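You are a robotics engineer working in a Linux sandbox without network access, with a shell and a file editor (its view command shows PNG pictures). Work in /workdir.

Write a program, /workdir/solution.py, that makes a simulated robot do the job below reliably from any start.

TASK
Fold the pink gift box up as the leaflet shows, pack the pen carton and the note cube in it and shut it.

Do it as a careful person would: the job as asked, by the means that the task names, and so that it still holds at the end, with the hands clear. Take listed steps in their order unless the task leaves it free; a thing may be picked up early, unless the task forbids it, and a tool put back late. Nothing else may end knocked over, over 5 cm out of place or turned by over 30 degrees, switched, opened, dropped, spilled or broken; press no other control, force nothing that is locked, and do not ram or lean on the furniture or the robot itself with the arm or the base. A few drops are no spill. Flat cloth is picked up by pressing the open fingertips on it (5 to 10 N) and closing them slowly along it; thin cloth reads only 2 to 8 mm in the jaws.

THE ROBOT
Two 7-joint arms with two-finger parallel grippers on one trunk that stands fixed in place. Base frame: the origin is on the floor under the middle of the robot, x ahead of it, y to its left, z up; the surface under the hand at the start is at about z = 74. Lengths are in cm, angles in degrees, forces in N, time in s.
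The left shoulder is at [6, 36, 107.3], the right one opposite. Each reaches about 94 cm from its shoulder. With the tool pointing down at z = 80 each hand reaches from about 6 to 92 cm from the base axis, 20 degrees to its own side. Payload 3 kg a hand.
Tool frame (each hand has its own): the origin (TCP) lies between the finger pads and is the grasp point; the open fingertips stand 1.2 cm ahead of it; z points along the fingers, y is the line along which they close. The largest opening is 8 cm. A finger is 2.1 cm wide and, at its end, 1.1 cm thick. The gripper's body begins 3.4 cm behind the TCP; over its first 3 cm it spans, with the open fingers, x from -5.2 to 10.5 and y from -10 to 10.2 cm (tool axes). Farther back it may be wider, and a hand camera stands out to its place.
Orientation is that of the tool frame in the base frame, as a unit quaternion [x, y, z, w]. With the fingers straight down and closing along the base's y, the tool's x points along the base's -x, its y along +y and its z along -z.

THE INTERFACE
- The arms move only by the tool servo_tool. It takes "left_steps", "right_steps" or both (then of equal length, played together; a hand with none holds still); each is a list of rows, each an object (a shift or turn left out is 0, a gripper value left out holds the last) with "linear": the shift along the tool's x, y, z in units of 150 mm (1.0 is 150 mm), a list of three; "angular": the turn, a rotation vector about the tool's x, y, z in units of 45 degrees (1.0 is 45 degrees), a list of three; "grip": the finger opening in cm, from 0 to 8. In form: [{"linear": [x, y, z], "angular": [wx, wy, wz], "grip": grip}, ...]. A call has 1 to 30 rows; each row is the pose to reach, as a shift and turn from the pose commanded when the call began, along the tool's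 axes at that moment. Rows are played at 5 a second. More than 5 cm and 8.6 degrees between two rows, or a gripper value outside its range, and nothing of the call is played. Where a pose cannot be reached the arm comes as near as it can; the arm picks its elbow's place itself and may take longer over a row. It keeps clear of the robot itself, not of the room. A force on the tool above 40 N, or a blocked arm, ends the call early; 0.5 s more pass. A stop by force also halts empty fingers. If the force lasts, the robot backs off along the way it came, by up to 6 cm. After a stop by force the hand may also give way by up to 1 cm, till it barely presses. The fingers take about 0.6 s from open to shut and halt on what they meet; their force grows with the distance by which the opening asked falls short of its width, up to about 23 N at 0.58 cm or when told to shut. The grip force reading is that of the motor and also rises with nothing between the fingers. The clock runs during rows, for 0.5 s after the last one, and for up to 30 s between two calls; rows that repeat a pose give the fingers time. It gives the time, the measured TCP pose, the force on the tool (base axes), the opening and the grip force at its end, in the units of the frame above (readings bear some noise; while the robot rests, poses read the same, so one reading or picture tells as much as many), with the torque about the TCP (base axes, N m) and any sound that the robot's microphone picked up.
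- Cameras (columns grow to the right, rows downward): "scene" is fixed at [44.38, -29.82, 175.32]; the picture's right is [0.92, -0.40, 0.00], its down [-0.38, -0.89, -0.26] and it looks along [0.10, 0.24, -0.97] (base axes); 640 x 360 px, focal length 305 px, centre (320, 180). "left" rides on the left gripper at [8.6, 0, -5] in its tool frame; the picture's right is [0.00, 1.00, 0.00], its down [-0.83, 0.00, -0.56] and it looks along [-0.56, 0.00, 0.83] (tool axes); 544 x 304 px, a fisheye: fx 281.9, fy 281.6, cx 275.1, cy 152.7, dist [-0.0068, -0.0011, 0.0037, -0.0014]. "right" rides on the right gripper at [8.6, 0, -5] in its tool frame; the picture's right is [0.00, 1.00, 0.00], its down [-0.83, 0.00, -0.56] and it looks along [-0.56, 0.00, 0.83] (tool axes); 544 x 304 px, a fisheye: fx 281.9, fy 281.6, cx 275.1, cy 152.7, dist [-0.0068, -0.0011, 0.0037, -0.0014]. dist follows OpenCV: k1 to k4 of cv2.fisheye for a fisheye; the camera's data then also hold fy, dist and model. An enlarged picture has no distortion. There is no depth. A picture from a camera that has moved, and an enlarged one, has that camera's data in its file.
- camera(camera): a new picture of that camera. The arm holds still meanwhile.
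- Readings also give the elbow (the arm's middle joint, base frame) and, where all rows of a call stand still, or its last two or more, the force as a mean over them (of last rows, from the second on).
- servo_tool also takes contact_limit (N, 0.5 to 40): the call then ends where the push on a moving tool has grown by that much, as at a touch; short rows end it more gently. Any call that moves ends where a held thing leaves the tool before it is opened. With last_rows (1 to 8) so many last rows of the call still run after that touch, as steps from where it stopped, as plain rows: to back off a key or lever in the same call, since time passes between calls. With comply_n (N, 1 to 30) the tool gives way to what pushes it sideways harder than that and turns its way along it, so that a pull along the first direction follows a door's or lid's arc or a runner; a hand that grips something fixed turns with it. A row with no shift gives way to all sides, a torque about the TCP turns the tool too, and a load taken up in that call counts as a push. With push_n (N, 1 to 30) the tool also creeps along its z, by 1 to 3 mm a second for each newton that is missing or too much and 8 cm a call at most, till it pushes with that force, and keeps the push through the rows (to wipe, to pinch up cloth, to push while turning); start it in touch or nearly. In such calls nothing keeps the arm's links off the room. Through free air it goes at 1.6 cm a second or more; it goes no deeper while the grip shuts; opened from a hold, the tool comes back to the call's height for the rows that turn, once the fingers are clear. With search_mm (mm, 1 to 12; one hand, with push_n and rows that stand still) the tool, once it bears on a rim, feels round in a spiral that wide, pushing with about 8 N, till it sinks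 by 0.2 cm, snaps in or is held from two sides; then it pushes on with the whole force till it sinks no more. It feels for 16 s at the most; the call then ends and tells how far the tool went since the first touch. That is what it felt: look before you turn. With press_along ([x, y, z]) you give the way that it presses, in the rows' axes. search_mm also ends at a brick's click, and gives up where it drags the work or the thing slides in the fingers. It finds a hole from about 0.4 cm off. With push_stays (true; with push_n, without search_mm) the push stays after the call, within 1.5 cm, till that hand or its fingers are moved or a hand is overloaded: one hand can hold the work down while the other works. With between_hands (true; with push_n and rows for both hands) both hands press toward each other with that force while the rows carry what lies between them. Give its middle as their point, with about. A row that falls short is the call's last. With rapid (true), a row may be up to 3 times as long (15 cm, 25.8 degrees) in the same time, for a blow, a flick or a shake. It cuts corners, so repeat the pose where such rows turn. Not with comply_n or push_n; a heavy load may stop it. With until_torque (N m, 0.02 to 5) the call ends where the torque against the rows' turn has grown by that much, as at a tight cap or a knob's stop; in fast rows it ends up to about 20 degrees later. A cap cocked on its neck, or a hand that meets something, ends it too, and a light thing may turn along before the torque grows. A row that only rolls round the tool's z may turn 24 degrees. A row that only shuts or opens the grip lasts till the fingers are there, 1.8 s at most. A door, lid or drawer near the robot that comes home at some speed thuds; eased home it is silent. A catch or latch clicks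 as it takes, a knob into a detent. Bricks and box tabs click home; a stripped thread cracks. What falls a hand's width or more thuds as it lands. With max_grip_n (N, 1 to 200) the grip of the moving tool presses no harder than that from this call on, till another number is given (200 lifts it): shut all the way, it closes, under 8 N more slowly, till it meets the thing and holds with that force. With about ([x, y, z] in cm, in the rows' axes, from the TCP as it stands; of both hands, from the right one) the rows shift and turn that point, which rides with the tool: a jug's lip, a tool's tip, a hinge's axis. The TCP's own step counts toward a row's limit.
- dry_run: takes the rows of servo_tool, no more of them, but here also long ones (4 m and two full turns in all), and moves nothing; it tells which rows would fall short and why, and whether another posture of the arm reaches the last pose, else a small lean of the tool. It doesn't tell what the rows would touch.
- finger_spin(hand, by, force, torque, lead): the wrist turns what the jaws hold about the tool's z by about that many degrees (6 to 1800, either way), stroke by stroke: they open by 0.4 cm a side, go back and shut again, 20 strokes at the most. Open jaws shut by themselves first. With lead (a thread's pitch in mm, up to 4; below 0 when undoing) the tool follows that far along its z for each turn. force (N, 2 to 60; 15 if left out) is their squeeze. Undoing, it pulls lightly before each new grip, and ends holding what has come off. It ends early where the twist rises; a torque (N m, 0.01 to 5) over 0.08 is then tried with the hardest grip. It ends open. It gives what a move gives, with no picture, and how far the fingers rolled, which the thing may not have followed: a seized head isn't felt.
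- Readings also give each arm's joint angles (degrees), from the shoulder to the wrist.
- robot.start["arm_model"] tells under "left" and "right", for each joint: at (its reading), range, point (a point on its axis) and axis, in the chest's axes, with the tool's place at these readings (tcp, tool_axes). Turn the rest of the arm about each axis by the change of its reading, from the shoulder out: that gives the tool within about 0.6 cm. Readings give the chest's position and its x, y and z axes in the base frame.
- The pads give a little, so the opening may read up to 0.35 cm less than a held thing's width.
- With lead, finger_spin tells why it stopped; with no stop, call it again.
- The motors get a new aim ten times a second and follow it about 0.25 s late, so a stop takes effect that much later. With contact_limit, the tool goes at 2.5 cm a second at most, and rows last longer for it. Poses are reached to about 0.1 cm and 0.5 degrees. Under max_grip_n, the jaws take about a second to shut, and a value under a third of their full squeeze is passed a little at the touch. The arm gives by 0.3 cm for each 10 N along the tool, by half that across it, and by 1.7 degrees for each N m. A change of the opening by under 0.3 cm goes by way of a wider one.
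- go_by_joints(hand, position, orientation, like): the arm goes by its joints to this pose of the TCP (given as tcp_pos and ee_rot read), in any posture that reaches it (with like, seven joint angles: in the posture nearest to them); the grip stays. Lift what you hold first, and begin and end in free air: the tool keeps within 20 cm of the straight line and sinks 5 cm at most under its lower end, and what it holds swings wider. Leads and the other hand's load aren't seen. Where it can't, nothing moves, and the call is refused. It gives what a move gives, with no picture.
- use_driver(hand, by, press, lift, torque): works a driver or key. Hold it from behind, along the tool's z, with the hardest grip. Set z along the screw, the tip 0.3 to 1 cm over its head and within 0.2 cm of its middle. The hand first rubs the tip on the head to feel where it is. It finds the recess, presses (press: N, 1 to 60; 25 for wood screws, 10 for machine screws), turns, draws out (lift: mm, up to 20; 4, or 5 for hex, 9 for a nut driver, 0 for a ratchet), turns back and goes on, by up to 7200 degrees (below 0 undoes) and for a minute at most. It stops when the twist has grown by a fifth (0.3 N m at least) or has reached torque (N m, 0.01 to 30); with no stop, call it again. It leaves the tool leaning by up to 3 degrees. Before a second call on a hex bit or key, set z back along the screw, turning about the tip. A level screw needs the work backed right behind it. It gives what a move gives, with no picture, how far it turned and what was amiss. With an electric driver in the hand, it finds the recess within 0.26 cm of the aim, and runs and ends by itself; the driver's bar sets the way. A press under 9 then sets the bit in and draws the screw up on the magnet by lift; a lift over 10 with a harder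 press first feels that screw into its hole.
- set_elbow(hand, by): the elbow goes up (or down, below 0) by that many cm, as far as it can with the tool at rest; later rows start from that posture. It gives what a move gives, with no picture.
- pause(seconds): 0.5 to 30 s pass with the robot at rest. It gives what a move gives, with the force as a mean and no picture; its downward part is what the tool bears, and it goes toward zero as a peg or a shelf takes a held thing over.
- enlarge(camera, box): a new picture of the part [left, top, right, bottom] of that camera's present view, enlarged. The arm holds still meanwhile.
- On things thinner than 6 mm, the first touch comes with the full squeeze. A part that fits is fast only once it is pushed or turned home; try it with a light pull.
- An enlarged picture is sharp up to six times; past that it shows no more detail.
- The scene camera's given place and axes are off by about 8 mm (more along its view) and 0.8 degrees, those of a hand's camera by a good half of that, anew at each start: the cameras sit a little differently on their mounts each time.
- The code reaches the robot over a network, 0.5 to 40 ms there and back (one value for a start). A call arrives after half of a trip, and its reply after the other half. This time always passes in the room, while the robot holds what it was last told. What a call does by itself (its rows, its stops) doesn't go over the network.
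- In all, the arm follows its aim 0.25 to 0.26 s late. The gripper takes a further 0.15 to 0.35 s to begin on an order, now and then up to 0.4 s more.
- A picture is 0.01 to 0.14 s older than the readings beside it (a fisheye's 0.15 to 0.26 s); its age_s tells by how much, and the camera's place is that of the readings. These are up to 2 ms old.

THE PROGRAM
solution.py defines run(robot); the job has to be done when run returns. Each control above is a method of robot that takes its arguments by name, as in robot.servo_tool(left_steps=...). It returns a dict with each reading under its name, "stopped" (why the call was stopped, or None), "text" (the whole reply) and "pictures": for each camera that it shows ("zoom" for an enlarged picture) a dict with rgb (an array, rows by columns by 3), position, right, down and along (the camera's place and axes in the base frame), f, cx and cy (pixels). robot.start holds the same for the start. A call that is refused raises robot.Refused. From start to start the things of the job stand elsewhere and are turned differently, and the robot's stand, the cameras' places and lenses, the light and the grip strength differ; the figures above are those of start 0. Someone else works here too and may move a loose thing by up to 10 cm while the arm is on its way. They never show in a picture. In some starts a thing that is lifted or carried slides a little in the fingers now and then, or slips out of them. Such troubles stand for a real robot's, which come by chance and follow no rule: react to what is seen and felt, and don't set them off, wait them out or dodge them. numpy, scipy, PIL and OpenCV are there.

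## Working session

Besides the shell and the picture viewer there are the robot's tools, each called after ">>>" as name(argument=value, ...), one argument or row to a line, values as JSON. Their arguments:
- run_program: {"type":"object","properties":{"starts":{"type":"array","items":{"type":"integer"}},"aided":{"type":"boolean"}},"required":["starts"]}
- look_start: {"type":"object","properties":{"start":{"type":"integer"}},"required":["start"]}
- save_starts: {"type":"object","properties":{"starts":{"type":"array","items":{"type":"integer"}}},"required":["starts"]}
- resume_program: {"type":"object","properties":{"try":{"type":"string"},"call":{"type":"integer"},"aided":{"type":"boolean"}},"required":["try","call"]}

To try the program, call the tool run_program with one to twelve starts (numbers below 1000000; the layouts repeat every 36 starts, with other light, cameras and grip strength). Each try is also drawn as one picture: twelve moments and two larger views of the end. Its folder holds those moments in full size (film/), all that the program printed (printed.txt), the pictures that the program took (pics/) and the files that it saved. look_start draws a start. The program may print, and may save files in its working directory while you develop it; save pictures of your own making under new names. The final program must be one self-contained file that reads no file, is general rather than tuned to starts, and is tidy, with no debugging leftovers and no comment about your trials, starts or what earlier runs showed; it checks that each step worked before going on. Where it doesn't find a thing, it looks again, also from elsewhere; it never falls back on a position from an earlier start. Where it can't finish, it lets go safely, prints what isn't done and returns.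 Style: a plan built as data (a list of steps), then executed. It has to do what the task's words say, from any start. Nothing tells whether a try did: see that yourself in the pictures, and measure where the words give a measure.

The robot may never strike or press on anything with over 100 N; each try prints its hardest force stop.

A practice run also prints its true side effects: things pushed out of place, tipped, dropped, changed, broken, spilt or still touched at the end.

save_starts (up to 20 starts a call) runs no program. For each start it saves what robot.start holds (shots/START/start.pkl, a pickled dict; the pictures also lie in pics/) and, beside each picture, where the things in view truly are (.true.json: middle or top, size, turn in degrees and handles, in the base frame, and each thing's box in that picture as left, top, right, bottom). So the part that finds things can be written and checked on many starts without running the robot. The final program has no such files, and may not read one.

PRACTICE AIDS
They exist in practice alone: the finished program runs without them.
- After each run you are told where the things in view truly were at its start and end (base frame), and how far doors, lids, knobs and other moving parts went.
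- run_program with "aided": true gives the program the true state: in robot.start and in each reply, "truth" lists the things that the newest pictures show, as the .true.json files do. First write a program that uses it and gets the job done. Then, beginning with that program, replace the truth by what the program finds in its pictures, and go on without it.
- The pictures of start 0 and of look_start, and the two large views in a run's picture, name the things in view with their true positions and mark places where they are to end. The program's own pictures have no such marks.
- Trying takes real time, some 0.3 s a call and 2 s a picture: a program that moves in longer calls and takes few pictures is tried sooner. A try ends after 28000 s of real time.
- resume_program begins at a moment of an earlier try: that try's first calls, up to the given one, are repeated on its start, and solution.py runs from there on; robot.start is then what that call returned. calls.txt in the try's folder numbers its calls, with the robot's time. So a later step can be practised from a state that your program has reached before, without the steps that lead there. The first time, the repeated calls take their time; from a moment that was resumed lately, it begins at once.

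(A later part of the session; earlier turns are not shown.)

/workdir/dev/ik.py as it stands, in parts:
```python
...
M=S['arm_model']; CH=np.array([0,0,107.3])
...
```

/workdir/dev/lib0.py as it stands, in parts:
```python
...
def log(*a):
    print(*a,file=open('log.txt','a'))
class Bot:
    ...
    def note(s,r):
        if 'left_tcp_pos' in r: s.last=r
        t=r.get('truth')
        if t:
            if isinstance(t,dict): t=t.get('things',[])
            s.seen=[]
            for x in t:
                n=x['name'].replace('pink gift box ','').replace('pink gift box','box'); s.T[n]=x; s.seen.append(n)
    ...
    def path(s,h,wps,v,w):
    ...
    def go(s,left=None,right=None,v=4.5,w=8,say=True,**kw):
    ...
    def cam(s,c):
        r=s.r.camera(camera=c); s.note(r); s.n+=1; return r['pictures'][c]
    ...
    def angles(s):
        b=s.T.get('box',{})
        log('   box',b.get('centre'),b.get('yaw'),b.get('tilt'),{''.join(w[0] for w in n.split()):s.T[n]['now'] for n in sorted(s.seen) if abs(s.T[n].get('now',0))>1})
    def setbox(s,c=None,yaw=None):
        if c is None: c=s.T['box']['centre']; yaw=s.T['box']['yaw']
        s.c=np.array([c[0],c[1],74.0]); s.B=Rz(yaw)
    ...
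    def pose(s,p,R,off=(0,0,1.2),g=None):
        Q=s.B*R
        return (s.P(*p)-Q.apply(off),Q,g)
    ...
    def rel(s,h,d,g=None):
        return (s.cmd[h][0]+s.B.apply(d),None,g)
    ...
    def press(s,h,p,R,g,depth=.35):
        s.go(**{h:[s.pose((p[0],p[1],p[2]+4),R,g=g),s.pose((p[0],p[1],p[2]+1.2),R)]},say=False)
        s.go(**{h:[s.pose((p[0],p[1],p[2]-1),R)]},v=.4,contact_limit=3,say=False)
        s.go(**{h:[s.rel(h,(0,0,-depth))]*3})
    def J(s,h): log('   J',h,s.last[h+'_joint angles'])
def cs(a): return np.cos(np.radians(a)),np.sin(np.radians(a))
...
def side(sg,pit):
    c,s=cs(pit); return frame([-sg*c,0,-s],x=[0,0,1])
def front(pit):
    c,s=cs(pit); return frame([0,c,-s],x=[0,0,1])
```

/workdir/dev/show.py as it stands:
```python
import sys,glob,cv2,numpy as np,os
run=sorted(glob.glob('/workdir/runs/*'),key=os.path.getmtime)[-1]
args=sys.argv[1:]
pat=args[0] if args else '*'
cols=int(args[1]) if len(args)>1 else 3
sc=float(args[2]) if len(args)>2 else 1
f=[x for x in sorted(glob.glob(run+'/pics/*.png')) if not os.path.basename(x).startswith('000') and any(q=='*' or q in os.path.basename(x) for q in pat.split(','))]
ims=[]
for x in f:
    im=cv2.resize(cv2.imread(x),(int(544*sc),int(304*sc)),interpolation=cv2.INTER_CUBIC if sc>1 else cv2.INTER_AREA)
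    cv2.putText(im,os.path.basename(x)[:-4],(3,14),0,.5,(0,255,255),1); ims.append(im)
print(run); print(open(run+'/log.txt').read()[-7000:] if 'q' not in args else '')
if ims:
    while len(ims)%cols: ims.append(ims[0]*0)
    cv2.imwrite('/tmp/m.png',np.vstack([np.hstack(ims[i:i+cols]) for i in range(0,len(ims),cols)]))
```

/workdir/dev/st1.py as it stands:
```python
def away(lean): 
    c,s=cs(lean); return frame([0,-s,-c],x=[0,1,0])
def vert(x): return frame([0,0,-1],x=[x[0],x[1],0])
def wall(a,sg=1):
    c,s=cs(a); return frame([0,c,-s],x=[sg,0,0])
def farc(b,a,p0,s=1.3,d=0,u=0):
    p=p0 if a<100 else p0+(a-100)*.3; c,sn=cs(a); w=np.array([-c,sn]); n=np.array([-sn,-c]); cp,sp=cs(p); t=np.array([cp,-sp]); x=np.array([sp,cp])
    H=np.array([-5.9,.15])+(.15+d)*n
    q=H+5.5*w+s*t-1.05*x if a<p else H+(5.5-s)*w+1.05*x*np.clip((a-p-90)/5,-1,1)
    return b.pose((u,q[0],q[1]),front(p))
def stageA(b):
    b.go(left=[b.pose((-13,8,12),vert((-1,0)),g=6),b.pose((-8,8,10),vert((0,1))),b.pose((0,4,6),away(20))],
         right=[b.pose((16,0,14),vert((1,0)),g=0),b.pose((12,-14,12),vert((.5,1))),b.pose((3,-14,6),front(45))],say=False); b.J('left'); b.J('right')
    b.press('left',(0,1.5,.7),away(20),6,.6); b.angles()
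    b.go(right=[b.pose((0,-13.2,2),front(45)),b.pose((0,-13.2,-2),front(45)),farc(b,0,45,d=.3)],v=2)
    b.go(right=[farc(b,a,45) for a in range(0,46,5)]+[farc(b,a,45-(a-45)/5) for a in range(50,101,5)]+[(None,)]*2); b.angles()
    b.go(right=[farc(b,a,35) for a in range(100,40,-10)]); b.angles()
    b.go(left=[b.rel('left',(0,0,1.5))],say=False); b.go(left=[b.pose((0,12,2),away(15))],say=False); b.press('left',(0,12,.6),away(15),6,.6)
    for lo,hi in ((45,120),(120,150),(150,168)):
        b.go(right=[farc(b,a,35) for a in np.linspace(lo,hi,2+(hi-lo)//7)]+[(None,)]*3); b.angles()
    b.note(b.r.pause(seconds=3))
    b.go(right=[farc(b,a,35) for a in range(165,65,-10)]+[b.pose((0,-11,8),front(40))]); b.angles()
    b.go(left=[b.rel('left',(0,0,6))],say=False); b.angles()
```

>>> resume_program(
  try="013_start8",
  call=3,
  aided=true,
)

```text
start 8: the program ran to its end; ended at 47 s after 21 calls; force stops 0; side effects: none; picture: runs/020_start8/film.png
truly, at the start (base frame, cm): pink gift box middle [44.5, 6.1, 74.1], turned -93.0 degrees; pen carton middle [66.5, 27.7, 74.8], turned -132.0 degrees; pink gift box inside top [44.9, 6.1, 74.3], turned -93.0 degrees; note cube middle [40.2, -30.6, 75.2], turned 105.0 degrees; pink gift box right back ear middle [52.4, -6.4, 74.1], turned to 0.0 degrees (shut 90.0, open 0.0); pink gift box right inner wall middle [43.6, -12.6, 74.1], turned to 0.0 degrees (shut 90.0, open 0.0); pink gift box right lid wing middle [61.3, -5.5, 74.1], turned to 0.0 degrees (shut 90.0, open 0.0); pink gift box right wall top middle [43.7, -9.6, 74.1], turned to 0.0 degrees (shut 90.0, open 0.0); pink gift box right outer wall middle [43.9, -6.5, 74.1], turned to -0.0 degrees (shut 90.0, open 0.0); pink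 gift box left inner wall middle [45.5, 24.8, 74.1], turned to 0.0 degrees (shut 90.0, open 0.0); pink gift box left back ear middle [53.6, 17.8, 74.1], turned to 0.0 degrees (shut 90.0, open 0.0); pink gift box left wall top middle [45.3, 21.8, 74.1], turned to 0.0 degrees (shut 90.0, open 0.0); pink gift box back wall middle [53.2, 5.7, 74.1], turned to -0.0 degrees (shut 90.0, open 0.0); pink gift box left lid wing middle [62.3, 15.9, 74.1], turned to 0.0 degrees (shut 90.0, open 0.0); pink gift box left outer wall middle [45.2, 18.7, 74.1], turned to -0.0 degrees (shut 90.0, open 0.0); pink gift box lid middle [61.7, 5.3, 74.1], turned to -0.0 degrees (shut 90.0, open 0.0)
truly, at the end (base frame, cm): pink gift box middle [44.6, 2.8, 75.2], turned -91.0 degrees; pen carton middle [66.5, 27.7, 74.8], turned -132.0 degrees; pink gift box inside top [45.0, 2.8, 75.3], turned -91.0 degrees; note cube middle [40.2, -30.6, 75.2], turned 105.0 degrees; pink gift box back wall middle [53.2, 2.7, 74.2], turned to 9.6 degrees (shut 90.0, open 0.0); pink gift box front wall middle [37.5, 2.9, 78.6], turned to 52.0 degrees (shut 90.0, open 0.0); pink gift box lid middle [61.7, 2.6, 74.2], turned to 0.7 degrees (shut 90.0, open 0.0); pink gift box left back ear middle [53.2, 14.8, 74.2], turned to 0.4 degrees (shut 90.0, open 0.0); pink gift box left lid wing middle [61.9, 13.3, 74.2], turned to 0.4 degrees (shut 90.0, open 0.0); pink gift box left front ear middle [37.7, 15.0, 78.5], turned to 1.3 degrees (shut 90.0, open 0.0); pink gift box right back ear middle [52.9, -9.4, 74.2], turned to 0.7 degrees (shut 90.0, open 0.0); pink gift box right lid wing middle [61.7, -8.1, 74.2], turned to 0.5 degrees (shut 90.0, open 0.0); pink gift box right front ear middle [37.4, -9.2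, 78.5], turned to 0.1 degrees (shut 90.0, open 0.0); pink gift box tuck flap middle [69.8, 2.5, 74.3], turned to 0.2 degrees (shut 90.0, open 0.0); pink gift box left outer wall middle [44.8, 15.4, 75.2], turned to 0.2 degrees (shut 90.0, open 0.0); pink gift box right outer wall middle [44.4, -9.8, 75.2], turned to 0.4 degrees (shut 90.0, open 0.0)
truly, parts that move: pink gift box right back ear turns from 90 (shut) to 0 (open) degrees: 0 at the start, 0 to 0.7 on the way, 0.7 at the end; pink gift box right inner wall turns from 90 (shut) to 0 (open) degrees: 0 at the start, 0 to 0 on the way, -0 at the end; pink gift box right lid wing turns from 90 (shut) to 0 (open) degrees: 0 at the start, 0 to 0.5 on the way, 0.5 at the end; pink gift box right wall top turns from 90 (shut) to 0 (open) degrees: 0 at the start, 0 to 0 on the way, 0 at the end; pink gift box right outer wall turns from 90 (shut) to 0 (open) degrees: -0 at the start, -0 to 0.7 on the way, 0.4 at the end; pink gift box left inner wall turns from 90 (shut) to 0 (open) degrees: 0 at the start, 0 to 0 on the way, 0 at the end; pink gift box left back ear turns from 90 (shut) to 0 (open) degrees: 0 at the start, 0 to 0.4 on the way, 0.4 at the end; pink gift box left wall top turns from 90 (shut) to 0 (open) degrees: 0 at the start, 0 to 0 on the way, 0 at the end
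```

```bash
cd /workdir; python3 dev/show.py
```

```text
/workdir/runs/020_start8
#1 l tip=[-12.93  12.74   0.01] e=0.15 F=[-1.3  0.2  4.1] g=0.0 r tip=[12.91 12.62  0.01] e=0.03 F=[-0.7 -0.3 -0.2] g=0.0
   box [42.6, 3.1, 74.2] -91.0 0 {}
#2 l tip=[-12.97  12.67   5.97] e=0.11 F=[ 0.8  0.9 -1. ] g=0.0 r tip=[12.81 12.55  5.92] e=0.13 F=[ 1.1 -0.1 -0.6] g=0.0
   box [42.5, 2.9, 74.2] -91.0 0 {}
   J left [-4.4, 37.4, 41.0, 118.5, -16.9, 50.4, -134.4]
   J right [21.3, 22.3, 46.8, 148.2, -98.8, 55.9, -25.5]
#6 l tip=[0.06 1.51 0.64] e=0.00 F=[-0.3 -1.3  1.6] g=5.98 TOUCH
#7 l tip=[0.06 1.51 0.6 ] e=0.56 F=[-1.6 -5.3 16.8] g=5.98
   box [42.5, 2.9, 74.1] -91.0 0 {}
#8 r tip=[ -0.32 -11.14  -2.01] e=0.34 F=[-0.1  0.4 -0.4] g=0.0
#9 r tip=[-0.18 -6.06  3.48] e=0.24 F=[-2.4 -3.9  1. ] g=0.0
   box [42.8, 2.8, 74.1] -91.0 0 {'fw': 93.4}
#10 r tip=[-0.19 -9.24  2.35] e=0.22 F=[0.2 0.3 0. ] g=0.0
   box [42.8, 2.8, 74.1] -91.0 0 {'fw': 47.2}
#14 l tip=[-0.07 12.01  0.57] e=0.00 F=[0.3 0.8 0.3] g=6.01 TOUCH
#15 l tip=[-0.05 12.02  0.53] e=0.56 F=[-3.3 -4.9 13.6] g=6.01
#16 r tip=[-0.21 -4.72  3.05] e=0.23 F=[-1.2 -2.3 -0.9] g=0.0
   box [43.4, 2.8, 76.8] -91.0 17 {'bw': 8.0, 'fw': 58.9, 'l': 9.5}
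#17 r tip=[-0.24 -1.85  3.2 ] e=0.43 F=[ 0.9 -9.2  4.3] g=0.0
   box [44.4, 2.9, 77.5] -91.0 32 {'bw': 28.5, 'fw': 80.5, 'l': 3.2}
#18 r tip=[-0.27 -1.49  1.96] e=0.64 F=[ -0.4 -13.7   7.1] g=0.0
   box [45.2, 2.8, 76.8] -91.0 27 {'bw': 26.3, 'fw': 92.2, 'lfe': 1.5}
#19 r tip=[ -0.14 -10.86   7.86] e=0.24 F=[-0.9  0.6  0.6] g=0.0
   box [44.7, 2.8, 75.2] -91.0 10 {'bw': 9.9, 'fw': 52.0, 'lfe': 1.3}
   box [44.6, 2.8, 75.2] -91.0 10 {'bw': 9.6, 'fw': 52.0, 'lfe': 1.3}
```

```bash
cd /workdir; cat runs/020_start8/calls.txt | tr '\n' ';'; cat dev/st1.py - <<'E' | dev/mk.sh
def run(robot):
    b=Bot(robot); b.setbox([42.5,2.9,0],-91)
    b.press('left',(0,3,.7),away(23),6,.65); b.angles()
    b.go(right=[b.pose((0,-13.2,2),front(45)),b.pose((0,-13.2,-2),front(45)),farc(b,0,45,d=.3)],v=2)
    b.go(right=[farc(b,a,45) for a in range(0,46,5)]+[farc(b,a,45-(a-45)/4) for a in range(50,101,5)]+[(None,)]*2); b.angles()
    def arc(a):
        p=31; c,sn=cs(a); w=np.array([-c,sn]); n=np.array([-sn,-c]); cp,sp=cs(p); x=np.array([sp,cp])
        q=np.array([-5.9,.15])+.15*n+4.3*w+1.05*x*np.clip((a-p-90)/8,-1,1)
        return b.pose((0,q[0],q[1]),front(p))
    for lo,hi in ((100,130),(130,150),(150,168)):
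        b.go(right=[arc(a) for a in np.linspace(lo,hi,2+(hi-lo)//7)]+[(None,)]*3); b.angles()
    b.note(b.r.pause(seconds=3))
    b.go(right=[arc(a) for a in range(165,65,-10)]+[b.pose((0,-11,8),front(40))]); b.angles()
    b.go(left=[b.rel('left',(0,0,6))],say=False); b.angles()
E
```

```text
1 1.8 s servo_tool;2 2.7 s servo_tool;3 4.1 s servo_tool;4 6.2 s servo_tool;5 7.2 s servo_tool;6 7.2 s camera;7 13.4 s servo_tool;8 14.4 s servo_tool;9 15.9 s servo_tool;10 17.1 s servo_tool;11 18.8 s servo_tool;12 24.0 s servo_tool;13 25.7 s servo_tool;14 26.5 s servo_tool;15 27.6 s servo_tool;16 28.6 s servo_tool;17 30.2 s servo_tool;18 31.3 s servo_tool;19 34.9 s servo_tool;20 37.2 s servo_tool;21 39.2 s servo_tool;22 42.7 s pause;23 45.6 s servo_tool;24 46.7 s servo_tool;
```

>>> resume_program(
  try="020_start8",
  call=7,
  aided=true,
)

```text
start 8: the program ran to its end; ended at 28 s after 7 calls; force stops 1, the hardest at 40 N; side effects: desk set is still touched; desk set front is still touched; picture: runs/021_start8/film.png
truly, at the start (base frame, cm): pink gift box middle [44.5, 6.1, 74.1], turned -93.0 degrees; pen carton middle [66.5, 27.7, 74.8], turned -132.0 degrees; pink gift box inside top [44.9, 6.1, 74.3], turned -93.0 degrees; note cube middle [40.2, -30.6, 75.2], turned 105.0 degrees; pink gift box right back ear middle [52.4, -6.4, 74.1], turned to 0.0 degrees (shut 90.0, open 0.0); pink gift box right inner wall middle [43.6, -12.6, 74.1], turned to 0.0 degrees (shut 90.0, open 0.0); pink gift box right lid wing middle [61.3, -5.5, 74.1], turned to 0.0 degrees (shut 90.0, open 0.0); pink gift box right wall top middle [43.7, -9.6, 74.1], turned to 0.0 degrees (shut 90.0, open 0.0); pink gift box right outer wall middle [43.9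, -6.5, 74.1], turned to -0.0 degrees (shut 90.0, open 0.0); pink gift box left inner wall middle [45.5, 24.8, 74.1], turned to 0.0 degrees (shut 90.0, open 0.0); pink gift box left back ear middle [53.6, 17.8, 74.1], turned to 0.0 degrees (shut 90.0, open 0.0); pink gift box left wall top middle [45.3, 21.8, 74.1], turned to 0.0 degrees (shut 90.0, open 0.0); pink gift box back wall middle [53.2, 5.7, 74.1], turned to -0.0 degrees (shut 90.0, open 0.0); pink gift box left lid wing middle [62.3, 15.9, 74.1], turned to 0.0 degrees (shut 90.0, open 0.0); pink gift box left outer wall middle [45.2, 18.7, 74.1], turned to -0.0 degrees (shut 90.0, open 0.0); pink gift box lid middle [61.7, 5.3, 74.1], turned to -0.0 degrees (shut 90.0, open 0.0)
truly, at the end (base frame, cm): pink gift box middle [44.6, 2.7, 77.0], turned -90.0 degrees; pen carton middle [66.5, 27.7, 74.8], turned -132.0 degrees; pink gift box inside top [45.0, 2.7, 77.0], turned -90.0 degrees; note cube middle [40.2, -30.6, 75.2], turned 105.0 degrees; pink gift box front wall middle [38.0, 2.7, 82.1], turned to 32.4 degrees (shut 90.0, open 0.0); pink gift box back wall middle [52.6, 2.8, 74.2], turned to 26.0 degrees (shut 90.0, open 0.0); pink gift box left front ear middle [38.0, 14.8, 82.0], turned to 0.5 degrees (shut 90.0, open 0.0); pink gift box right front ear middle [38.1, -9.4, 82.0], turned to 0.0 degrees (shut 90.0, open 0.0); pink gift box left outer wall middle [44.6, 15.3, 77.0], turned to 0.4 degrees (shut 90.0, open 0.0); pink gift box right outer wall middle [44.7, -9.9, 77.0], turned to 0.5 degrees (shut 90.0, open 0.0); pink gift box left back ear middle [52.4, 14.9, 74.2], turned to 0.3 degrees (shut 90.0, open 0.0); pink gift box right back ear middle [52.5, -9.3, 74.2], turned to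 0.1 degrees (shut 90.0, open 0.0); pink gift box lid middle [61.1, 2.8, 74.1], turned to 1.5 degrees (shut 90.0, open 0.0); pink gift box left wall top middle [44.6, 18.4, 77.1], turned to -0.0 degrees (shut 90.0, open 0.0); pink gift box right wall top middle [44.7, -12.9, 77.1], turned to 0.0 degrees (shut 90.0, open 0.0); pink gift box left lid wing middle [61.2, 13.5, 74.2], turned to 0.1 degrees (shut 90.0, open 0.0)
truly, parts that move: pink gift box right back ear turns from 90 (shut) to 0 (open) degrees: 0 at the start, 0 to 0.1 on the way, 0.1 at the end; pink gift box right inner wall turns from 90 (shut) to 0 (open) degrees: 0 at the start, 0 to 0 on the way, -0 at the end; pink gift box right lid wing turns from 90 (shut) to 0 (open) degrees: 0 at the start, 0 to 0 on the way, 0 at the end; pink gift box right wall top turns from 90 (shut) to 0 (open) degrees: 0 at the start, 0 to 0 on the way, 0 at the end; pink gift box right outer wall turns from 90 (shut) to 0 (open) degrees: -0 at the start, -0 to 3 on the way, 0.5 at the end; pink gift box left inner wall turns from 90 (shut) to 0 (open) degrees: 0 at the start, 0 to 0 on the way, -0 at the end; pink gift box left back ear turns from 90 (shut) to 0 (open) degrees: 0 at the start, 0 to 0.3 on the way, 0.3 at the end; pink gift box left wall top turns from 90 (shut) to 0 (open) degrees: 0 at the start, 0 to 0 on the way, -0 at the end
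```

```bash
cd /workdir; python3 dev/show.py
```

```text
/workdir/runs/021_start8
#2 l tip=[-0.03  3.1   0.71] e=0.00 F=[0.1 0.  1.1] g=5.98 TOUCH
#3 l tip=[0.02 3.17 0.65] e=0.60 F=[-3.1 -5.4 17.1] g=5.98
   box [42.6, 2.9, 74.1] -91.0 0 {}
#4 r tip=[ -0.17 -11.19  -1.99] e=0.18 F=[-0.8 -0.2  0. ] g=0.0
#5 r tip=[ 0.12 -6.36  3.32] e=0.51 F=[ -0.7 -12.6  -1.4] g=0.0
   box [43.6, 2.8, 75.7] -91.0 16 {'bw': 15.8, 'fw': 23.8, 'low': 2.2, 'row': 2.1}
#6 r tip=[-0.18 -4.37  4.48] e=1.66 F=[  1.2 -33.9   2.6] g=0.0
   box [44.3, 2.8, 76.6] -90.0 25 {'bw': 24.8, 'fw': 30.1, 'low': 3.1, 'row': 3.0}
#7 r tip=[ 0.03 -3.07  3.87] e=0.00 F=[-0.2 -2.8 -2.1] g=0.0 stopped in row 4 (left hand): the force on the tool passed its limit at 40 N (the readings are from after the 
```

```bash
cd /workdir; python3 - <<'E'
s=open('dev/st1.py').read()
s=s[:s.index('def stageA')]+'''def garc(b,a,u,sg,r=3.6,g=None,dz=0):
    c,s=cs(a); return b.pose((u,-5.9-r*c,.15+r*s+dz),wall(a,sg),off=(0,0,0),g=g)
def stageA1(b):
    b.go(left=[b.pose((-13,8,12),vert((-1,0)),g=6),b.pose((-8,8,10),vert((0,1))),b.pose((0,2,6),away(20))],
         right=[b.pose((16,0,14),vert((1,0)),g=0),b.pose((12,-14,12),vert((.5,1))),b.pose((3,-14,6),front(45))],say=False); b.J('left'); b.J('right')
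def stageA2(b):
    b.press('left',(0,0,.7),away(20),6,.8); b.angles()
    b.go(right=[b.pose((0,-13.2,2),front(45)),b.pose((0,-13.2,-2),front(45)),farc(b,0,45,d=.3)],v=2)
    b.go(right=[farc(b,a,45) for a in range(0,46,5)]+[farc(b,a,45-(a-45)/5) for a in range(50,101,5)]+[(None,)]*2); b.angles()
    b.go(right=[farc(b,a,35) for a in range(100,40,-10)]+[b.pose((0,-12.5,4),front(40))]); b.angles()
    b.go(left=[b.rel('left',(0,0,1.5))],say=False)
    b.go(left=[b.pose((-8,3,10),away(10),g=0),b.pose((-14,-3,12),vert((-1,0)))],right=[b.pose((4,-14,10),front(60),g=4),garc(b,52,7.5,1,9)],say=False); b.J('right')
    b.go(right=[garc(b,52,7.5,1)],v=1.5); b.go(right=[garc(b,52,7.5,1,g=0)]*5); b.angles()
    b.go(right=[garc(b,a,7.5,1,dz=.15) for a in np.linspace(52,120,11)]+[(None,)]); b.angles()
    def edge(a,d=0):
        c,s=cs(a); return b.pose((-7.5,-5.9-5.5*c,.15+5.5*s-.15*c+d),vert((-1,0)))
    b.go(left=[edge(120,4),edge(120,1)]); b.go(left=[edge(120)]*2,v=.4); b.angles()
    b.go(right=[garc(b,120,7.5,1,g=2.5)]*4+[garc(b,120,7.5,1,9),b.pose((14,-3,12),vert((1,0)))],v=2); b.angles()
    b.go(left=[edge(a) for a in range(120,169,4)]+[(None,)]*15); b.angles()
    b.go(left=[edge(a) for a in range(168,89,-6)]+[edge(90,3)]); b.angles()
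'''
open('dev/st1.py','w').write(s)
E
cat dev/st1.py - <<'E' | dev/mk.sh
def run(robot):
    b=Bot(robot); b.setbox([42.5,2.9,0],-91)
    stageA2(b)
E
```

```text
(no output)
```

>>> resume_program(
  try="020_start8",
  call=7,
  aided=true,
)

```text
start 8: the program ran to its end; ended at 52 s after 16 calls; force stops 0; side effects: none; picture: runs/022_start8/film.png
truly, at the start (base frame, cm): pink gift box middle [44.5, 6.1, 74.1], turned -93.0 degrees; pen carton middle [66.5, 27.7, 74.8], turned -132.0 degrees; pink gift box inside top [44.9, 6.1, 74.3], turned -93.0 degrees; note cube middle [40.2, -30.6, 75.2], turned 105.0 degrees; pink gift box right back ear middle [52.4, -6.4, 74.1], turned to 0.0 degrees (shut 90.0, open 0.0); pink gift box right inner wall middle [43.6, -12.6, 74.1], turned to 0.0 degrees (shut 90.0, open 0.0); pink gift box right lid wing middle [61.3, -5.5, 74.1], turned to 0.0 degrees (shut 90.0, open 0.0); pink gift box right wall top middle [43.7, -9.6, 74.1], turned to 0.0 degrees (shut 90.0, open 0.0); pink gift box right outer wall middle [43.9, -6.5, 74.1], turned to -0.0 degrees (shut 90.0, open 0.0); pink gift box left inner wall middle [45.5, 24.8, 74.1], turned to 0.0 degrees (shut 90.0, open 0.0); pink gift box left back ear middle [53.6, 17.8, 74.1], turned to 0.0 degrees (shut 90.0, open 0.0); pink gift box left wall top middle [45.3, 21.8, 74.1], turned to 0.0 degrees (shut 90.0, open 0.0); pink gift box back wall middle [53.2, 5.7, 74.1], turned to -0.0 degrees (shut 90.0, open 0.0); pink gift box left lid wing middle [62.3, 15.9, 74.1], turned to 0.0 degrees (shut 90.0, open 0.0); pink gift box left outer wall middle [45.2, 18.7, 74.1], turned to -0.0 degrees (shut 90.0, open 0.0); pink gift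 box lid middle [61.7, 5.3, 74.1], turned to -0.0 degrees (shut 90.0, open 0.0)
truly, at the end (base frame, cm): pink gift box middle [42.2, 3.0, 74.2], turned -91.0 degrees; pen carton middle [66.5, 27.7, 74.8], turned -132.0 degrees; pink gift box inside top [42.6, 3.0, 74.3], turned -91.0 degrees; note cube middle [40.2, -30.6, 75.2], turned 105.0 degrees; pink gift box left front ear middle [35.7, 15.2, 76.7], turned to 0.1 degrees (shut 90.0, open 0.0); pink gift box front wall middle [35.5, 3.1, 76.8], turned to 73.3 degrees (shut 90.0, open 0.0); pink gift box right front ear middle [35.4, -9.0, 76.7], turned to 0.1 degrees (shut 90.0, open 0.0); pink gift box left outer wall middle [42.3, 15.6, 74.2], turned to 0.0 degrees (shut 90.0, open 0.0); pink gift box right outer wall middle [42.0, -9.6, 74.2], turned to 0.0 degrees (shut 90.0, open 0.0); pink gift box right wall top middle [42.0, -12.7, 74.2], turned to 0.0 degrees (shut 90.0, open 0.0); pink gift box left wall top middle [42.4, 18.7, 74.2], turned to -0.0 degrees (shut 90.0, open 0.0); pink gift box right inner wall middle [41.9, -15.7, 74.2], turned to -0.0 degrees (shut 90.0, open 0.0); pink gift box left inner wall middle [42.4, 21.7, 74.2], turned to -0.0 degrees (shut 90.0, open 0.0); pink gift box right back ear middle [50.5, -9.2, 74.2], turned to 0.2 degrees (shut 90.0, open 0.0); pink gift box left back ear middle [50.8, 15.0, 74.2], turned to 0.2 degrees (shut 90.0, open 0.0); pink gift box back wall middle [50.8, 2.9, 74.2], turned to -0.0 degrees (shut 90.0, open 0.0)
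truly, parts that move: pink gift box right back ear turns from 90 (shut) to 0 (open) degrees: 0 at the start, 0 to 0.2 on the way, 0.2 at the end; pink gift box right inner wall turns from 90 (shut) to 0 (open) degrees: 0 at the start, 0 to 0 on the way, -0 at the end; pink gift box right lid wing turns from 90 (shut) to 0 (open) degrees: 0 at the start, 0 to 0 on the way, 0 at the end; pink gift box right wall top turns from 90 (shut) to 0 (open) degrees: 0 at the start, 0 to 0 on the way, 0 at the end; pink gift box right outer wall turns from 90 (shut) to 0 (open) degrees: -0 at the start, -0 to 0.3 on the way, 0 at the end; pink gift box left inner wall turns from 90 (shut) to 0 (open) degrees: 0 at the start, 0 to 0 on the way, -0 at the end; pink gift box left back ear turns from 90 (shut) to 0 (open) degrees: 0 at the start, 0 to 0.2 on the way, 0.2 at the end; pink gift box left wall top turns from 90 (shut) to 0 (open) degrees: 0 at the start, 0 to 0 on the way, -0 at the end
```

```bash
cd /workdir; python3 dev/show.py
```

```text
/workdir/runs/022_start8
#2 l tip=[-0.    0.1   0.66] e=0.00 F=[-0.1 -0.3  1.3] g=5.98 TOUCH
#3 l tip=[-0.03  0.09  0.56] e=0.70 F=[-4.8 -7.7 23.3] g=5.94
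   box [42.5, 2.9, 74.1] -91.0 0 {}
#4 r tip=[ -0.16 -11.18  -1.99] e=0.17 F=[-0.6  0.7  0.1] g=0.0
#5 r tip=[ 0.07 -6.09  3.5 ] e=0.20 F=[ 0.6 -4.4  2.1] g=0.0
   box [42.7, 2.8, 74.1] -91.0 0 {'fw': 94.6}
#6 r tip=[ -0.   -12.38   3.98] e=0.12 F=[ 0.1  0.8 -1.1] g=0.0
   box [42.7, 2.8, 74.1] -91.0 0 {'fw': 47.4}
   J right [9.1, 16.0, 46.8, 152.8, -102.6, 42.4, 60.1]
#9 r tip=[ 7.64 -7.41  2.02] e=0.15 F=[-0.3 -0.   0. ] g=4.01
#10 r tip=[ 7.62 -7.37  2.09] e=0.13 F=[-0.   1.2  1.9] g=0.26
   box [42.6, 2.9, 74.1] -91.0 0 {'fw': 51.4}
#11 r tip=[ 7.5  -4.77  2.42] e=0.08 F=[ 0.5 -0.2  2.5] g=0.26
   box [42.4, 3.0, 74.2] -91.0 0 {'fw': 119.1}
#12 l tip=[-7.48 -3.14  6.05] e=0.07 F=[ 0.5  0.1 -0.5] g=0.01
#13 l tip=[-7.52 -3.1   5.06] e=0.09 F=[-0.4 -0.4 -1. ] g=0.01
   box [42.4, 3.0, 74.2] -91.0 0 {'fw': 119.3}
#14 r tip=[13.95 -3.02 11.96] e=0.07 F=[ 0.3 -0.2 -0.7] g=2.49
   box [42.6, 3.0, 74.1] -92.0 0 {'fw': 111.5}
#15 l tip=[-7.46 -0.47  1.74] e=0.31 F=[-4.4 -0.2 11.3] g=0.01
   box [42.2, 3.0, 74.1] -91.0 0 {'fw': 97.5}
#16 l tip=[-7.68 -5.82  8.71] e=0.20 F=[-0.6 -0.9  0.7] g=0.01
   box [42.2, 3.0, 74.2] -91.0 0 {'fw': 73.3}
```

```bash
cd /workdir; ls runs/022_start8/film runs/018_start8/pics; cat runs/022_start8/calls.txt | tr '\n' ';'
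```

```text
runs/018_start8/pics:
026_right.json
026_right.png
031_right.json
031_right.png
059_left.json
059_left.png

runs/022_start8/film:
00_7s.png
01_13s.png
02_13s.png
03_19s.png
04_24s.png
05_30s.png
06_30s.png
07_37s.png
08_42s.png
09_48s.png
10_48s.png
11_52s.png
1 1.8 s servo_tool;2 2.7 s servo_tool;3 4.1 s servo_tool;4 6.2 s servo_tool;5 7.2 s servo_tool;6 7.2 s camera;7 13.4 s servo_tool;8 14.3 s servo_tool;9 16.0 s servo_tool;10 17.1 s servo_tool;11 18.9 s servo_tool;12 24.0 s servo_tool;13 26.0 s servo_tool;14 26.7 s servo_tool;15 30.2 s servo_tool;16 31.6 s servo_tool;17 33.7 s servo_tool;18 36.7 s servo_tool;19 37.8 s servo_tool;20 39.2 s servo_tool;21 42.1 s servo_tool;22 48.3 s servo_tool;23 51.8 s servo_tool;
```

View /workdir/runs/022_start8/film.png

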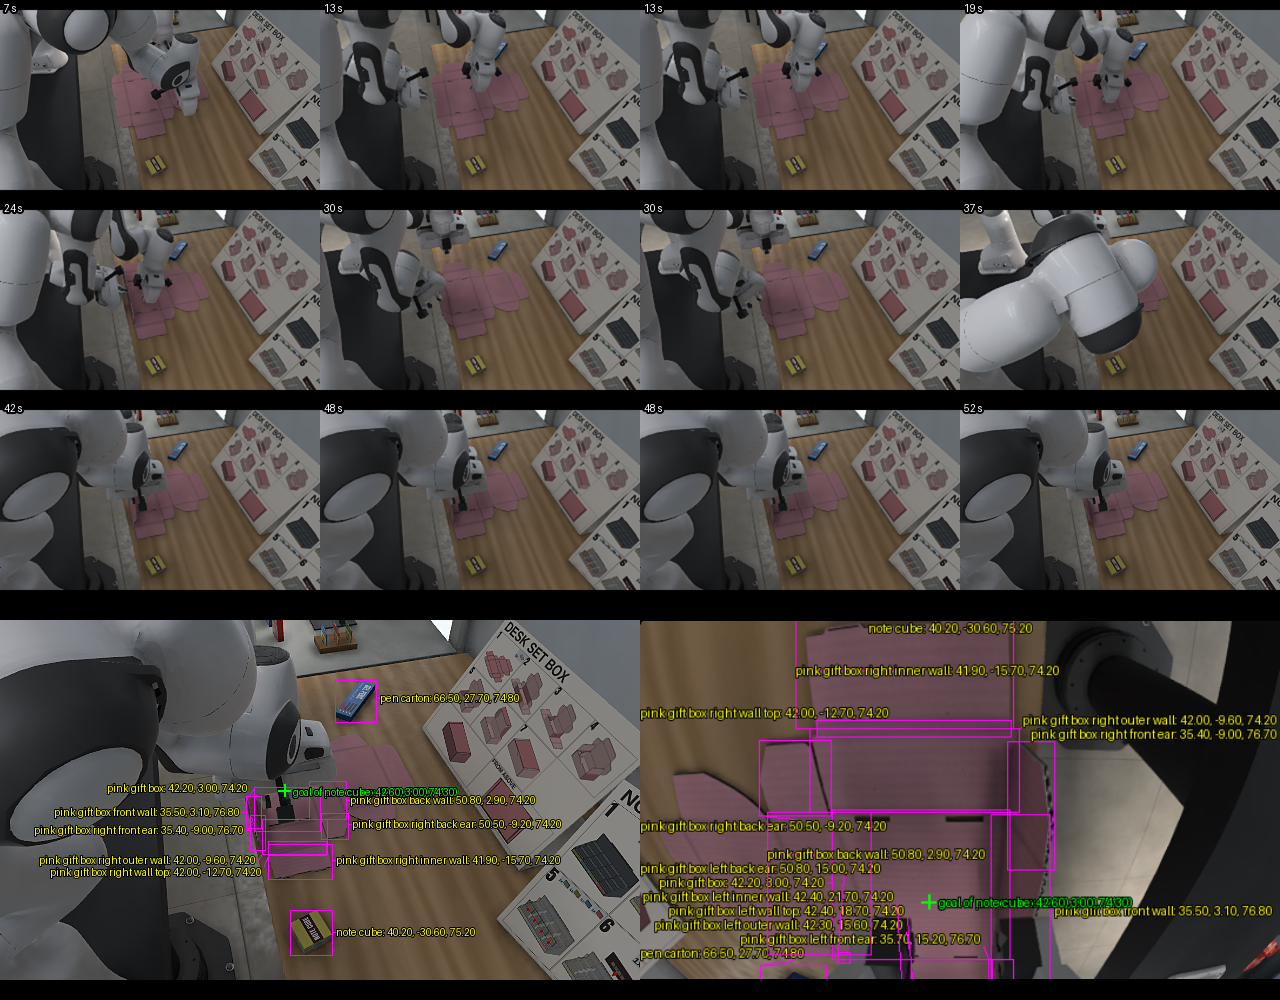

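```bash
cd /workdir; cat dev/st1.py - <<'E' | dev/mk.sh
def run(robot):
    b=Bot(robot); b.setbox([42.4,3,0],-91)
    def edge(a,d=0):
        c,s=cs(a); return b.pose((-7.5,-5.9-5.5*c-.45-max(0,a-140)*.025,.15+5.5*s-.15*c-.15+d),vert((-1,0)))
    b.go(left=[edge(120,4),edge(120,1)]); b.go(left=[edge(120)]*2,v=.4); b.angles()
    b.go(right=[garc(b,120,7.5,1,g=2.5)]*4+[garc(b,120,7.5,1,9),b.pose((14,-3,12),vert((1,0)))],v=2); b.angles()
    for lo,hi in ((120,136),(136,152),(152,168)):
        b.go(left=[edge(a) for a in range(lo,hi+1,4)]+[(None,)]); b.angles()
    b.note(robot.pause(seconds=3))
    b.go(left=[edge(a) for a in range(168,89,-6)]+[edge(90,3)]); b.angles()
E
```

```text
(no output)
```

>>> resume_program(
  try="022_start8",
  call=18,
  aided=true,
)

```text
start 8: the program ran to its end; ended at 48 s after 6 calls; force stops 1, the hardest at 44 N; side effects: desk set front is still touched; picture: runs/023_start8/film.png
truly, at the start (base frame, cm): pink gift box middle [44.5, 6.1, 74.1], turned -93.0 degrees; pen carton middle [66.5, 27.7, 74.8], turned -132.0 degrees; pink gift box inside top [44.9, 6.1, 74.3], turned -93.0 degrees; note cube middle [40.2, -30.6, 75.2], turned 105.0 degrees; pink gift box right back ear middle [52.4, -6.4, 74.1], turned to 0.0 degrees (shut 90.0, open 0.0); pink gift box right inner wall middle [43.6, -12.6, 74.1], turned to 0.0 degrees (shut 90.0, open 0.0); pink gift box right lid wing middle [61.3, -5.5, 74.1], turned to 0.0 degrees (shut 90.0, open 0.0); pink gift box right wall top middle [43.7, -9.6, 74.1], turned to 0.0 degrees (shut 90.0, open 0.0); pink gift box right outer wall middle [43.9, -6.5, 74.1], turned to -0.0 degrees (shut 90.0, open 0.0); pink gift box left inner wall middle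 [45.5, 24.8, 74.1], turned to 0.0 degrees (shut 90.0, open 0.0); pink gift box left back ear middle [53.6, 17.8, 74.1], turned to 0.0 degrees (shut 90.0, open 0.0); pink gift box left wall top middle [45.3, 21.8, 74.1], turned to 0.0 degrees (shut 90.0, open 0.0); pink gift box back wall middle [53.2, 5.7, 74.1], turned to -0.0 degrees (shut 90.0, open 0.0); pink gift box left lid wing middle [62.3, 15.9, 74.1], turned to 0.0 degrees (shut 90.0, open 0.0); pink gift box left outer wall middle [45.2, 18.7, 74.1], turned to -0.0 degrees (shut 90.0, open 0.0); pink gift box lid middle [61.7, 5.3, 74.1], turned to -0.0 degrees (shut 90.0, open 0.0)
truly, at the end (base frame, cm): pink gift box middle [43.1, 2.8, 74.1], turned -91.0 degrees; pen carton middle [66.5, 27.7, 74.8], turned -132.0 degrees; pink gift box inside top [43.5, 2.8, 74.3], turned -91.0 degrees; note cube middle [40.2, -30.6, 75.2], turned 105.0 degrees; pink gift box left front ear middle [39.1, 14.8, 76.4], turned to -22.6 degrees (shut 90.0, open 0.0); pink gift box left outer wall middle [43.5, 15.4, 74.2], turned to 0.2 degrees (shut 90.0, open 0.0); pink gift box front wall middle [39.5, 2.9, 75.7], turned to 145.9 degrees (shut 90.0, open 0.0); pink gift box left wall top middle [43.5, 18.5, 74.2], turned to 0.0 degrees (shut 90.0, open 0.0); pink gift box right front ear middle [38.5, -8.9, 76.4], turned to -22.6 degrees (shut 90.0, open 0.0); pink gift box left inner wall middle [43.6, 21.6, 74.2], turned to -0.0 degrees (shut 90.0, open 0.0); pink gift box left back ear middle [52.0, 14.7, 74.2], turned to 0.2 degrees (shut 90.0, open 0.0); pink gift box right outer wall middle [42.8, -9.8, 74.2], turned to 0.1 degrees (shut 90.0, open 0.0); pink gift box right wall top middle [42.7, -12.8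, 74.2], turned to 0.0 degrees (shut 90.0, open 0.0); pink gift box back wall middle [51.8, 2.6, 74.1], turned to 0.0 degrees (shut 90.0, open 0.0); pink gift box right inner wall middle [42.7, -15.9, 74.2], turned to -0.0 degrees (shut 90.0, open 0.0); pink gift box right back ear middle [51.3, -9.5, 74.2], turned to 0.2 degrees (shut 90.0, open 0.0)
truly, parts that move: pink gift box right back ear turns from 90 (shut) to 0 (open) degrees: 0 at the start, 0 to 0.2 on the way, 0.2 at the end; pink gift box right inner wall turns from 90 (shut) to 0 (open) degrees: 0 at the start, 0 to 0 on the way, -0 at the end; pink gift box right lid wing turns from 90 (shut) to 0 (open) degrees: 0 at the start, 0 to 0 on the way, 0 at the end; pink gift box right wall top turns from 90 (shut) to 0 (open) degrees: 0 at the start, 0 to 0 on the way, 0 at the end; pink gift box right outer wall turns from 90 (shut) to 0 (open) degrees: -0 at the start, -0 to 0.4 on the way, 0.1 at the end; pink gift box left inner wall turns from 90 (shut) to 0 (open) degrees: 0 at the start, 0 to 0 on the way, -0 at the end; pink gift box left back ear turns from 90 (shut) to 0 (open) degrees: 0 at the start, 0 to 0.2 on the way, 0.2 at the end; pink gift box left wall top turns from 90 (shut) to 0 (open) degrees: 0 at the start, 0 to 0 on the way, 0 at the end
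```

```bash
cd /workdir; python3 dev/show.py
```

```text
/workdir/runs/023_start8
#1 l tip=[-7.43 -3.74  5.87] e=0.16 F=[ 0.5 -1.1  0.6] g=0.0
#2 l tip=[-7.54 -3.63  4.98] e=0.15 F=[-0.7  0.6  3.8] g=0.0
   box [42.4, 3.0, 74.1] -91.0 0 {'fw': 119.6}
#3 r tip=[14.08 -2.92 11.86] e=0.18 F=[ 0.4  0.1 -0.2] g=2.48
   box [42.4, 3.0, 74.1] -91.0 0 {'fw': 118.9}
#4 l tip=[-7.52 -2.38  4.05] e=0.12 F=[-0.5  1.5  7.1] g=0.0
   box [42.4, 3.0, 74.1] -91.0 0 {'fw': 135.6, 'lfe': -1.2, 'rfe': -1.2}
#5 l tip=[-7.52 -1.8   3.38] e=0.67 F=[-5.6 -3.5 23.3] g=0.0
   box [42.4, 3.0, 74.1] -91.0 0 {'fw': 144.5, 'lfe': -13.2, 'rfe': -13.2}
#6 l tip=[-7.4  -1.55  3.26] e=0.00 F=[-0.1 -0.   8.3] g=1.31 stopped in row 6 (left hand): the force on the tool passed its limit at 44 N (the readings are from after the 
```

```bash
cd /workdir
cat >> dev/st1.py <<'E'
def stageA3(b):
    def edge(a,d=0):
        c,s=cs(a); return b.pose((-7.5,-5.9-5.5*c-.45,.15+5.5*s-.15*c-.15+d),vert((-1,0)))
    b.go(left=[edge(120,4),edge(120,1)]); b.go(left=[edge(120)]*2,v=.4); b.angles()
    b.go(right=[garc(b,120,7.5,1,g=2.5)]*4+[garc(b,120,7.5,1,9),b.pose((14,-3,12),vert((1,0)))],v=2); b.angles()
    b.go(left=[edge(a) for a in range(120,145,4)]+[(None,)]); b.angles()
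    b.note(b.r.pause(seconds=20)); log(b.last['left_contact_force']); b.angles()
    b.go(left=[edge(a) for a in range(144,89,-6)]+[edge(90,3)]); b.angles()
def stageB1(b):
    b.go(left=[garc(b,82,-3,-1,9,g=5),garc(b,82,-3,-1)],right=[b.pose((26,10,16),side(1,60),g=0),b.pose((16,25,8),side(1,35))],v=3); b.go(left=[garc(b,82,-3,-1,g=0)]*5); b.cam('right'); b.angles()
    for a in (65,50,40):
        b.go(left=[garc(b,a,-3,-1,dz=.3 if a>45 else 1)]*2); b.angles()
E
cat dev/st1.py - <<'E' | dev/mk.sh
def run(robot):
    b=Bot(robot); b.setbox([42.4,3,0],-91)
    stageA3(b); stageB1(b); b.cam('right')
E
```

```text
(no output)
```

>>> resume_program(
  try="022_start8",
  call=18,
  aided=true,
)

```text
start 8: the program ran to its end; ended at 79 s after 13 calls; force stops 0; side effects: desk set front is still touched; picture: runs/024_start8/film.png
truly, at the start (base frame, cm): pink gift box middle [44.5, 6.1, 74.1], turned -93.0 degrees; pen carton middle [66.5, 27.7, 74.8], turned -132.0 degrees; pink gift box inside top [44.9, 6.1, 74.3], turned -93.0 degrees; note cube middle [40.2, -30.6, 75.2], turned 105.0 degrees; pink gift box right back ear middle [52.4, -6.4, 74.1], turned to 0.0 degrees (shut 90.0, open 0.0); pink gift box right inner wall middle [43.6, -12.6, 74.1], turned to 0.0 degrees (shut 90.0, open 0.0); pink gift box right lid wing middle [61.3, -5.5, 74.1], turned to 0.0 degrees (shut 90.0, open 0.0); pink gift box right wall top middle [43.7, -9.6, 74.1], turned to 0.0 degrees (shut 90.0, open 0.0); pink gift box right outer wall middle [43.9, -6.5, 74.1], turned to -0.0 degrees (shut 90.0, open 0.0); pink gift box left inner wall middle [45.5, 24.8, 74.1], turned to 0.0 degrees (shut 90.0, open 0.0); pink gift box left back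 ear middle [53.6, 17.8, 74.1], turned to 0.0 degrees (shut 90.0, open 0.0); pink gift box left wall top middle [45.3, 21.8, 74.1], turned to 0.0 degrees (shut 90.0, open 0.0); pink gift box back wall middle [53.2, 5.7, 74.1], turned to -0.0 degrees (shut 90.0, open 0.0); pink gift box left lid wing middle [62.3, 15.9, 74.1], turned to 0.0 degrees (shut 90.0, open 0.0); pink gift box left outer wall middle [45.2, 18.7, 74.1], turned to -0.0 degrees (shut 90.0, open 0.0); pink gift box lid middle [61.7, 5.3, 74.1], turned to -0.0 degrees (shut 90.0, open 0.0)
truly, at the end (base frame, cm): pink gift box middle [42.3, 2.9, 75.7], turned -91.0 degrees; pen carton middle [66.5, 27.7, 74.8], turned -132.0 degrees; pink gift box inside top [42.7, 2.9, 75.9], turned -91.0 degrees; note cube middle [40.2, -30.6, 75.2], turned 105.0 degrees; pink gift box front wall middle [34.4, 3.1, 76.8], turned to 47.3 degrees (shut 90.0, open 0.0); pink gift box left front ear middle [34.6, 15.2, 76.8], turned to -1.0 degrees (shut 90.0, open 0.0); pink gift box left outer wall middle [42.5, 15.5, 75.8], turned to 0.1 degrees (shut 90.0, open 0.0); pink gift box right front ear middle [34.2, -9.0, 76.6], turned to -1.0 degrees (shut 90.0, open 0.0); pink gift box left wall top middle [42.6, 18.6, 75.8], turned to 0.0 degrees (shut 90.0, open 0.0); pink gift box back wall middle [50.9, 2.8, 76.8], turned to -0.1 degrees (shut 90.0, open 0.0); pink gift box right outer wall middle [42.0, -9.7, 75.7], turned to 0.1 degrees (shut 90.0, open 0.0); pink gift box left inner wall middle [42.6, 21.7, 75.9], turned to 0.0 degrees (shut 90.0, open 0.0); pink gift box left back ear middle [51.0, 14.9, 76.8], turned to 0.2 degrees (shut 90.0, open 0.0); pink gift box right inner wall middle [41.9, -15.8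, 75.7], turned to -0.0 degrees (shut 90.0, open 0.0); pink gift box right back ear middle [50.5, -9.3, 76.7], turned to 0.2 degrees (shut 90.0, open 0.0); pink gift box right wall top middle [42.0, -12.7, 75.7], turned to 0.0 degrees (shut 90.0, open 0.0)
truly, parts that move: pink gift box right back ear turns from 90 (shut) to 0 (open) degrees: 0 at the start, 0 to 0.2 on the way, 0.2 at the end; pink gift box right inner wall turns from 90 (shut) to 0 (open) degrees: 0 at the start, 0 to 0 on the way, -0 at the end; pink gift box right lid wing turns from 90 (shut) to 0 (open) degrees: 0 at the start, 0 to 0 on the way, 0 at the end; pink gift box right wall top turns from 90 (shut) to 0 (open) degrees: 0 at the start, 0 to 0 on the way, 0 at the end; pink gift box right outer wall turns from 90 (shut) to 0 (open) degrees: -0 at the start, -0 to 0.4 on the way, 0.1 at the end; pink gift box left inner wall turns from 90 (shut) to 0 (open) degrees: 0 at the start, 0 to 0 on the way, 0 at the end; pink gift box left back ear turns from 90 (shut) to 0 (open) degrees: 0 at the start, 0 to 0.2 on the way, 0.2 at the end; pink gift box left wall top turns from 90 (shut) to 0 (open) degrees: 0 at the start, 0 to 0 on the way, 0 at the end
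```

```bash
cd /workdir; python3 dev/show.py '*' 2 1.2
```

```text
/workdir/runs/024_start8
#1 l tip=[-7.43 -3.74  5.87] e=0.16 F=[ 0.5 -1.1  0.6] g=0.0
#2 l tip=[-7.55 -3.66  4.95] e=0.14 F=[-0.2 -0.3  2.9] g=0.0
   box [42.4, 3.0, 74.1] -91.0 0 {'fw': 119.6}
#3 r tip=[14.11 -2.89 11.87] e=0.21 F=[ 0.5  0.2 -0.3] g=2.48
   box [42.4, 3.0, 74.1] -91.0 0 {'fw': 118.9}
#4 l tip=[-7.46 -1.95  3.7 ] e=0.35 F=[-3.1 -1.9 11.9] g=0.0
   box [42.5, 2.9, 74.1] -91.0 0 {'fw': 140.2, 'lfe': -6.1, 'rfe': -6.1}
[-0.1, 1.6, 8.5]
   box [42.5, 2.9, 74.1] -91.0 0 {'fw': 141.6, 'lfe': -11.2, 'rfe': -11.2}
#5 l tip=[-7.57 -6.47  8.37] e=0.20 F=[-0.5  0.4 -0.8] g=0.0
   box [42.5, 2.9, 74.2] -91.0 0 {'fw': 84.5}
#6 l tip=[-3.04 -6.37  2.59] e=0.00 F=[0.8 0.5 0. ] g=4.97 r tip=[25.52  9.58 15.75] e=0.00 F=[ 0.3 -0.1 -1.4] g=0.0 right hand out of reach, approached as far as the arm can: row 23 (row 23: joint 2, 7 at its end (1 is at the 
#7 l tip=[-2.97 -6.22  2.45] e=0.08 F=[-0.6 -0.5  0.6] g=0.3
   box [42.4, 2.9, 74.2] -91.0 0 {'fw': 82.0}
#9 l tip=[-2.97 -6.86  2.52] e=0.12 F=[-0.3 -0.2  0.2] g=0.3
   box [42.4, 3.0, 74.4] -91.0 0 {'fw': 64.5}
#10 l tip=[-2.98 -7.36  2.18] e=0.14 F=[-0.6 -0.3 -0.4] g=0.3
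   box [42.4, 3.0, 74.4] -91.0 0 {'fw': 49.7}
#11 l tip=[-2.95 -7.72  2.56] e=0.15 F=[ 0.1 -0.5 -0.3] g=0.3
   box [42.3, 2.9, 75.7] -91.0 7 {'fw': 47.3}
```

```bash
cd /workdir; python3 - <<'E'
import sys; sys.path.insert(0,'dev')
from ik import *
for h in M: print(h,M[h]['range'],M[h]['at'],np.round(M[h]['point'],1).tolist(),np.round(M[h]['axis'],2).tolist(),M[h]['tcp'])
E
grep -n "joint" runs/024_start8/printed.txt | head; cat runs/024_start8/calls.txt | tail -12;  python3 dev/show.py '*' 2 1.2 q
```

```text
left [[-164.0, 164.0], [-99.0, 99.0], [-164.0, 164.0], [6.0, 174.0], [-164.0, 164.0], [-33.0, 179.0], [-209.0, 119.0]] [16.01, 14.31, 4.6, 98.8, -1.23, 66.94, 20.97] [[6.0, 36.0, 0.0], [6.0, 36.0, 0.0], [13.5, 33.8, 30.6], [21.0, 31.0, 28.6], [57.1, 17.4, 21.1], [57.1, 17.4, 21.1], [65.3, 14.2, 10.4]] [[0.0, 0.0, -1.0], [0.28, 0.96, 0.0], [-0.24, 0.07, -0.97], [0.35, 0.94, -0.02], [-0.86, 0.33, 0.39], [0.36, 0.93, 0.0], [0.0, 0.0, 1.0]] [65.28, 14.25, 0.43]
right [[-164.0, 164.0], [-99.0, 99.0], [-164.0, 164.0], [6.0, 174.0], [-164.0, 164.0], [-33.0, 179.0], [-209.0, 119.0]] [7.07, -4.24, 4.96, 139.08, 0.52, 45.13, 11.63] [[6.0, -36.0, 0.0], [6.0, -36.0, 0.0], [3.7, -36.3, 31.5], [11.7, -34.6, 32.1], [44.1, -27.8, 10.9], [44.1, -27.8, 10.9], [52.7, -26.0, 0.2]] [[0.0, 0.0, 1.0], [-0.12, 0.99, 0.0], [-0.07, -0.01, 1.0], [-0.21, 0.98, -0.01], [0.69, 0.14, -0.71], [-0.2, 0.98, 0.0], [0.0, 0.0, -1.0]] [52.69, -26.05, -9.82]
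20 39.6 s servo_tool
21 42.5 s servo_tool
22 44.6 s servo_tool
23 65.2 s pause
24 67.9 s servo_tool
25 73.3 s servo_tool
26 74.8 s servo_tool
27 74.8 s camera
28 76.2 s servo_tool
29 77.4 s servo_tool
30 78.5 s servo_tool
31 78.5 s camera
/workdir/runs/024_start8
```

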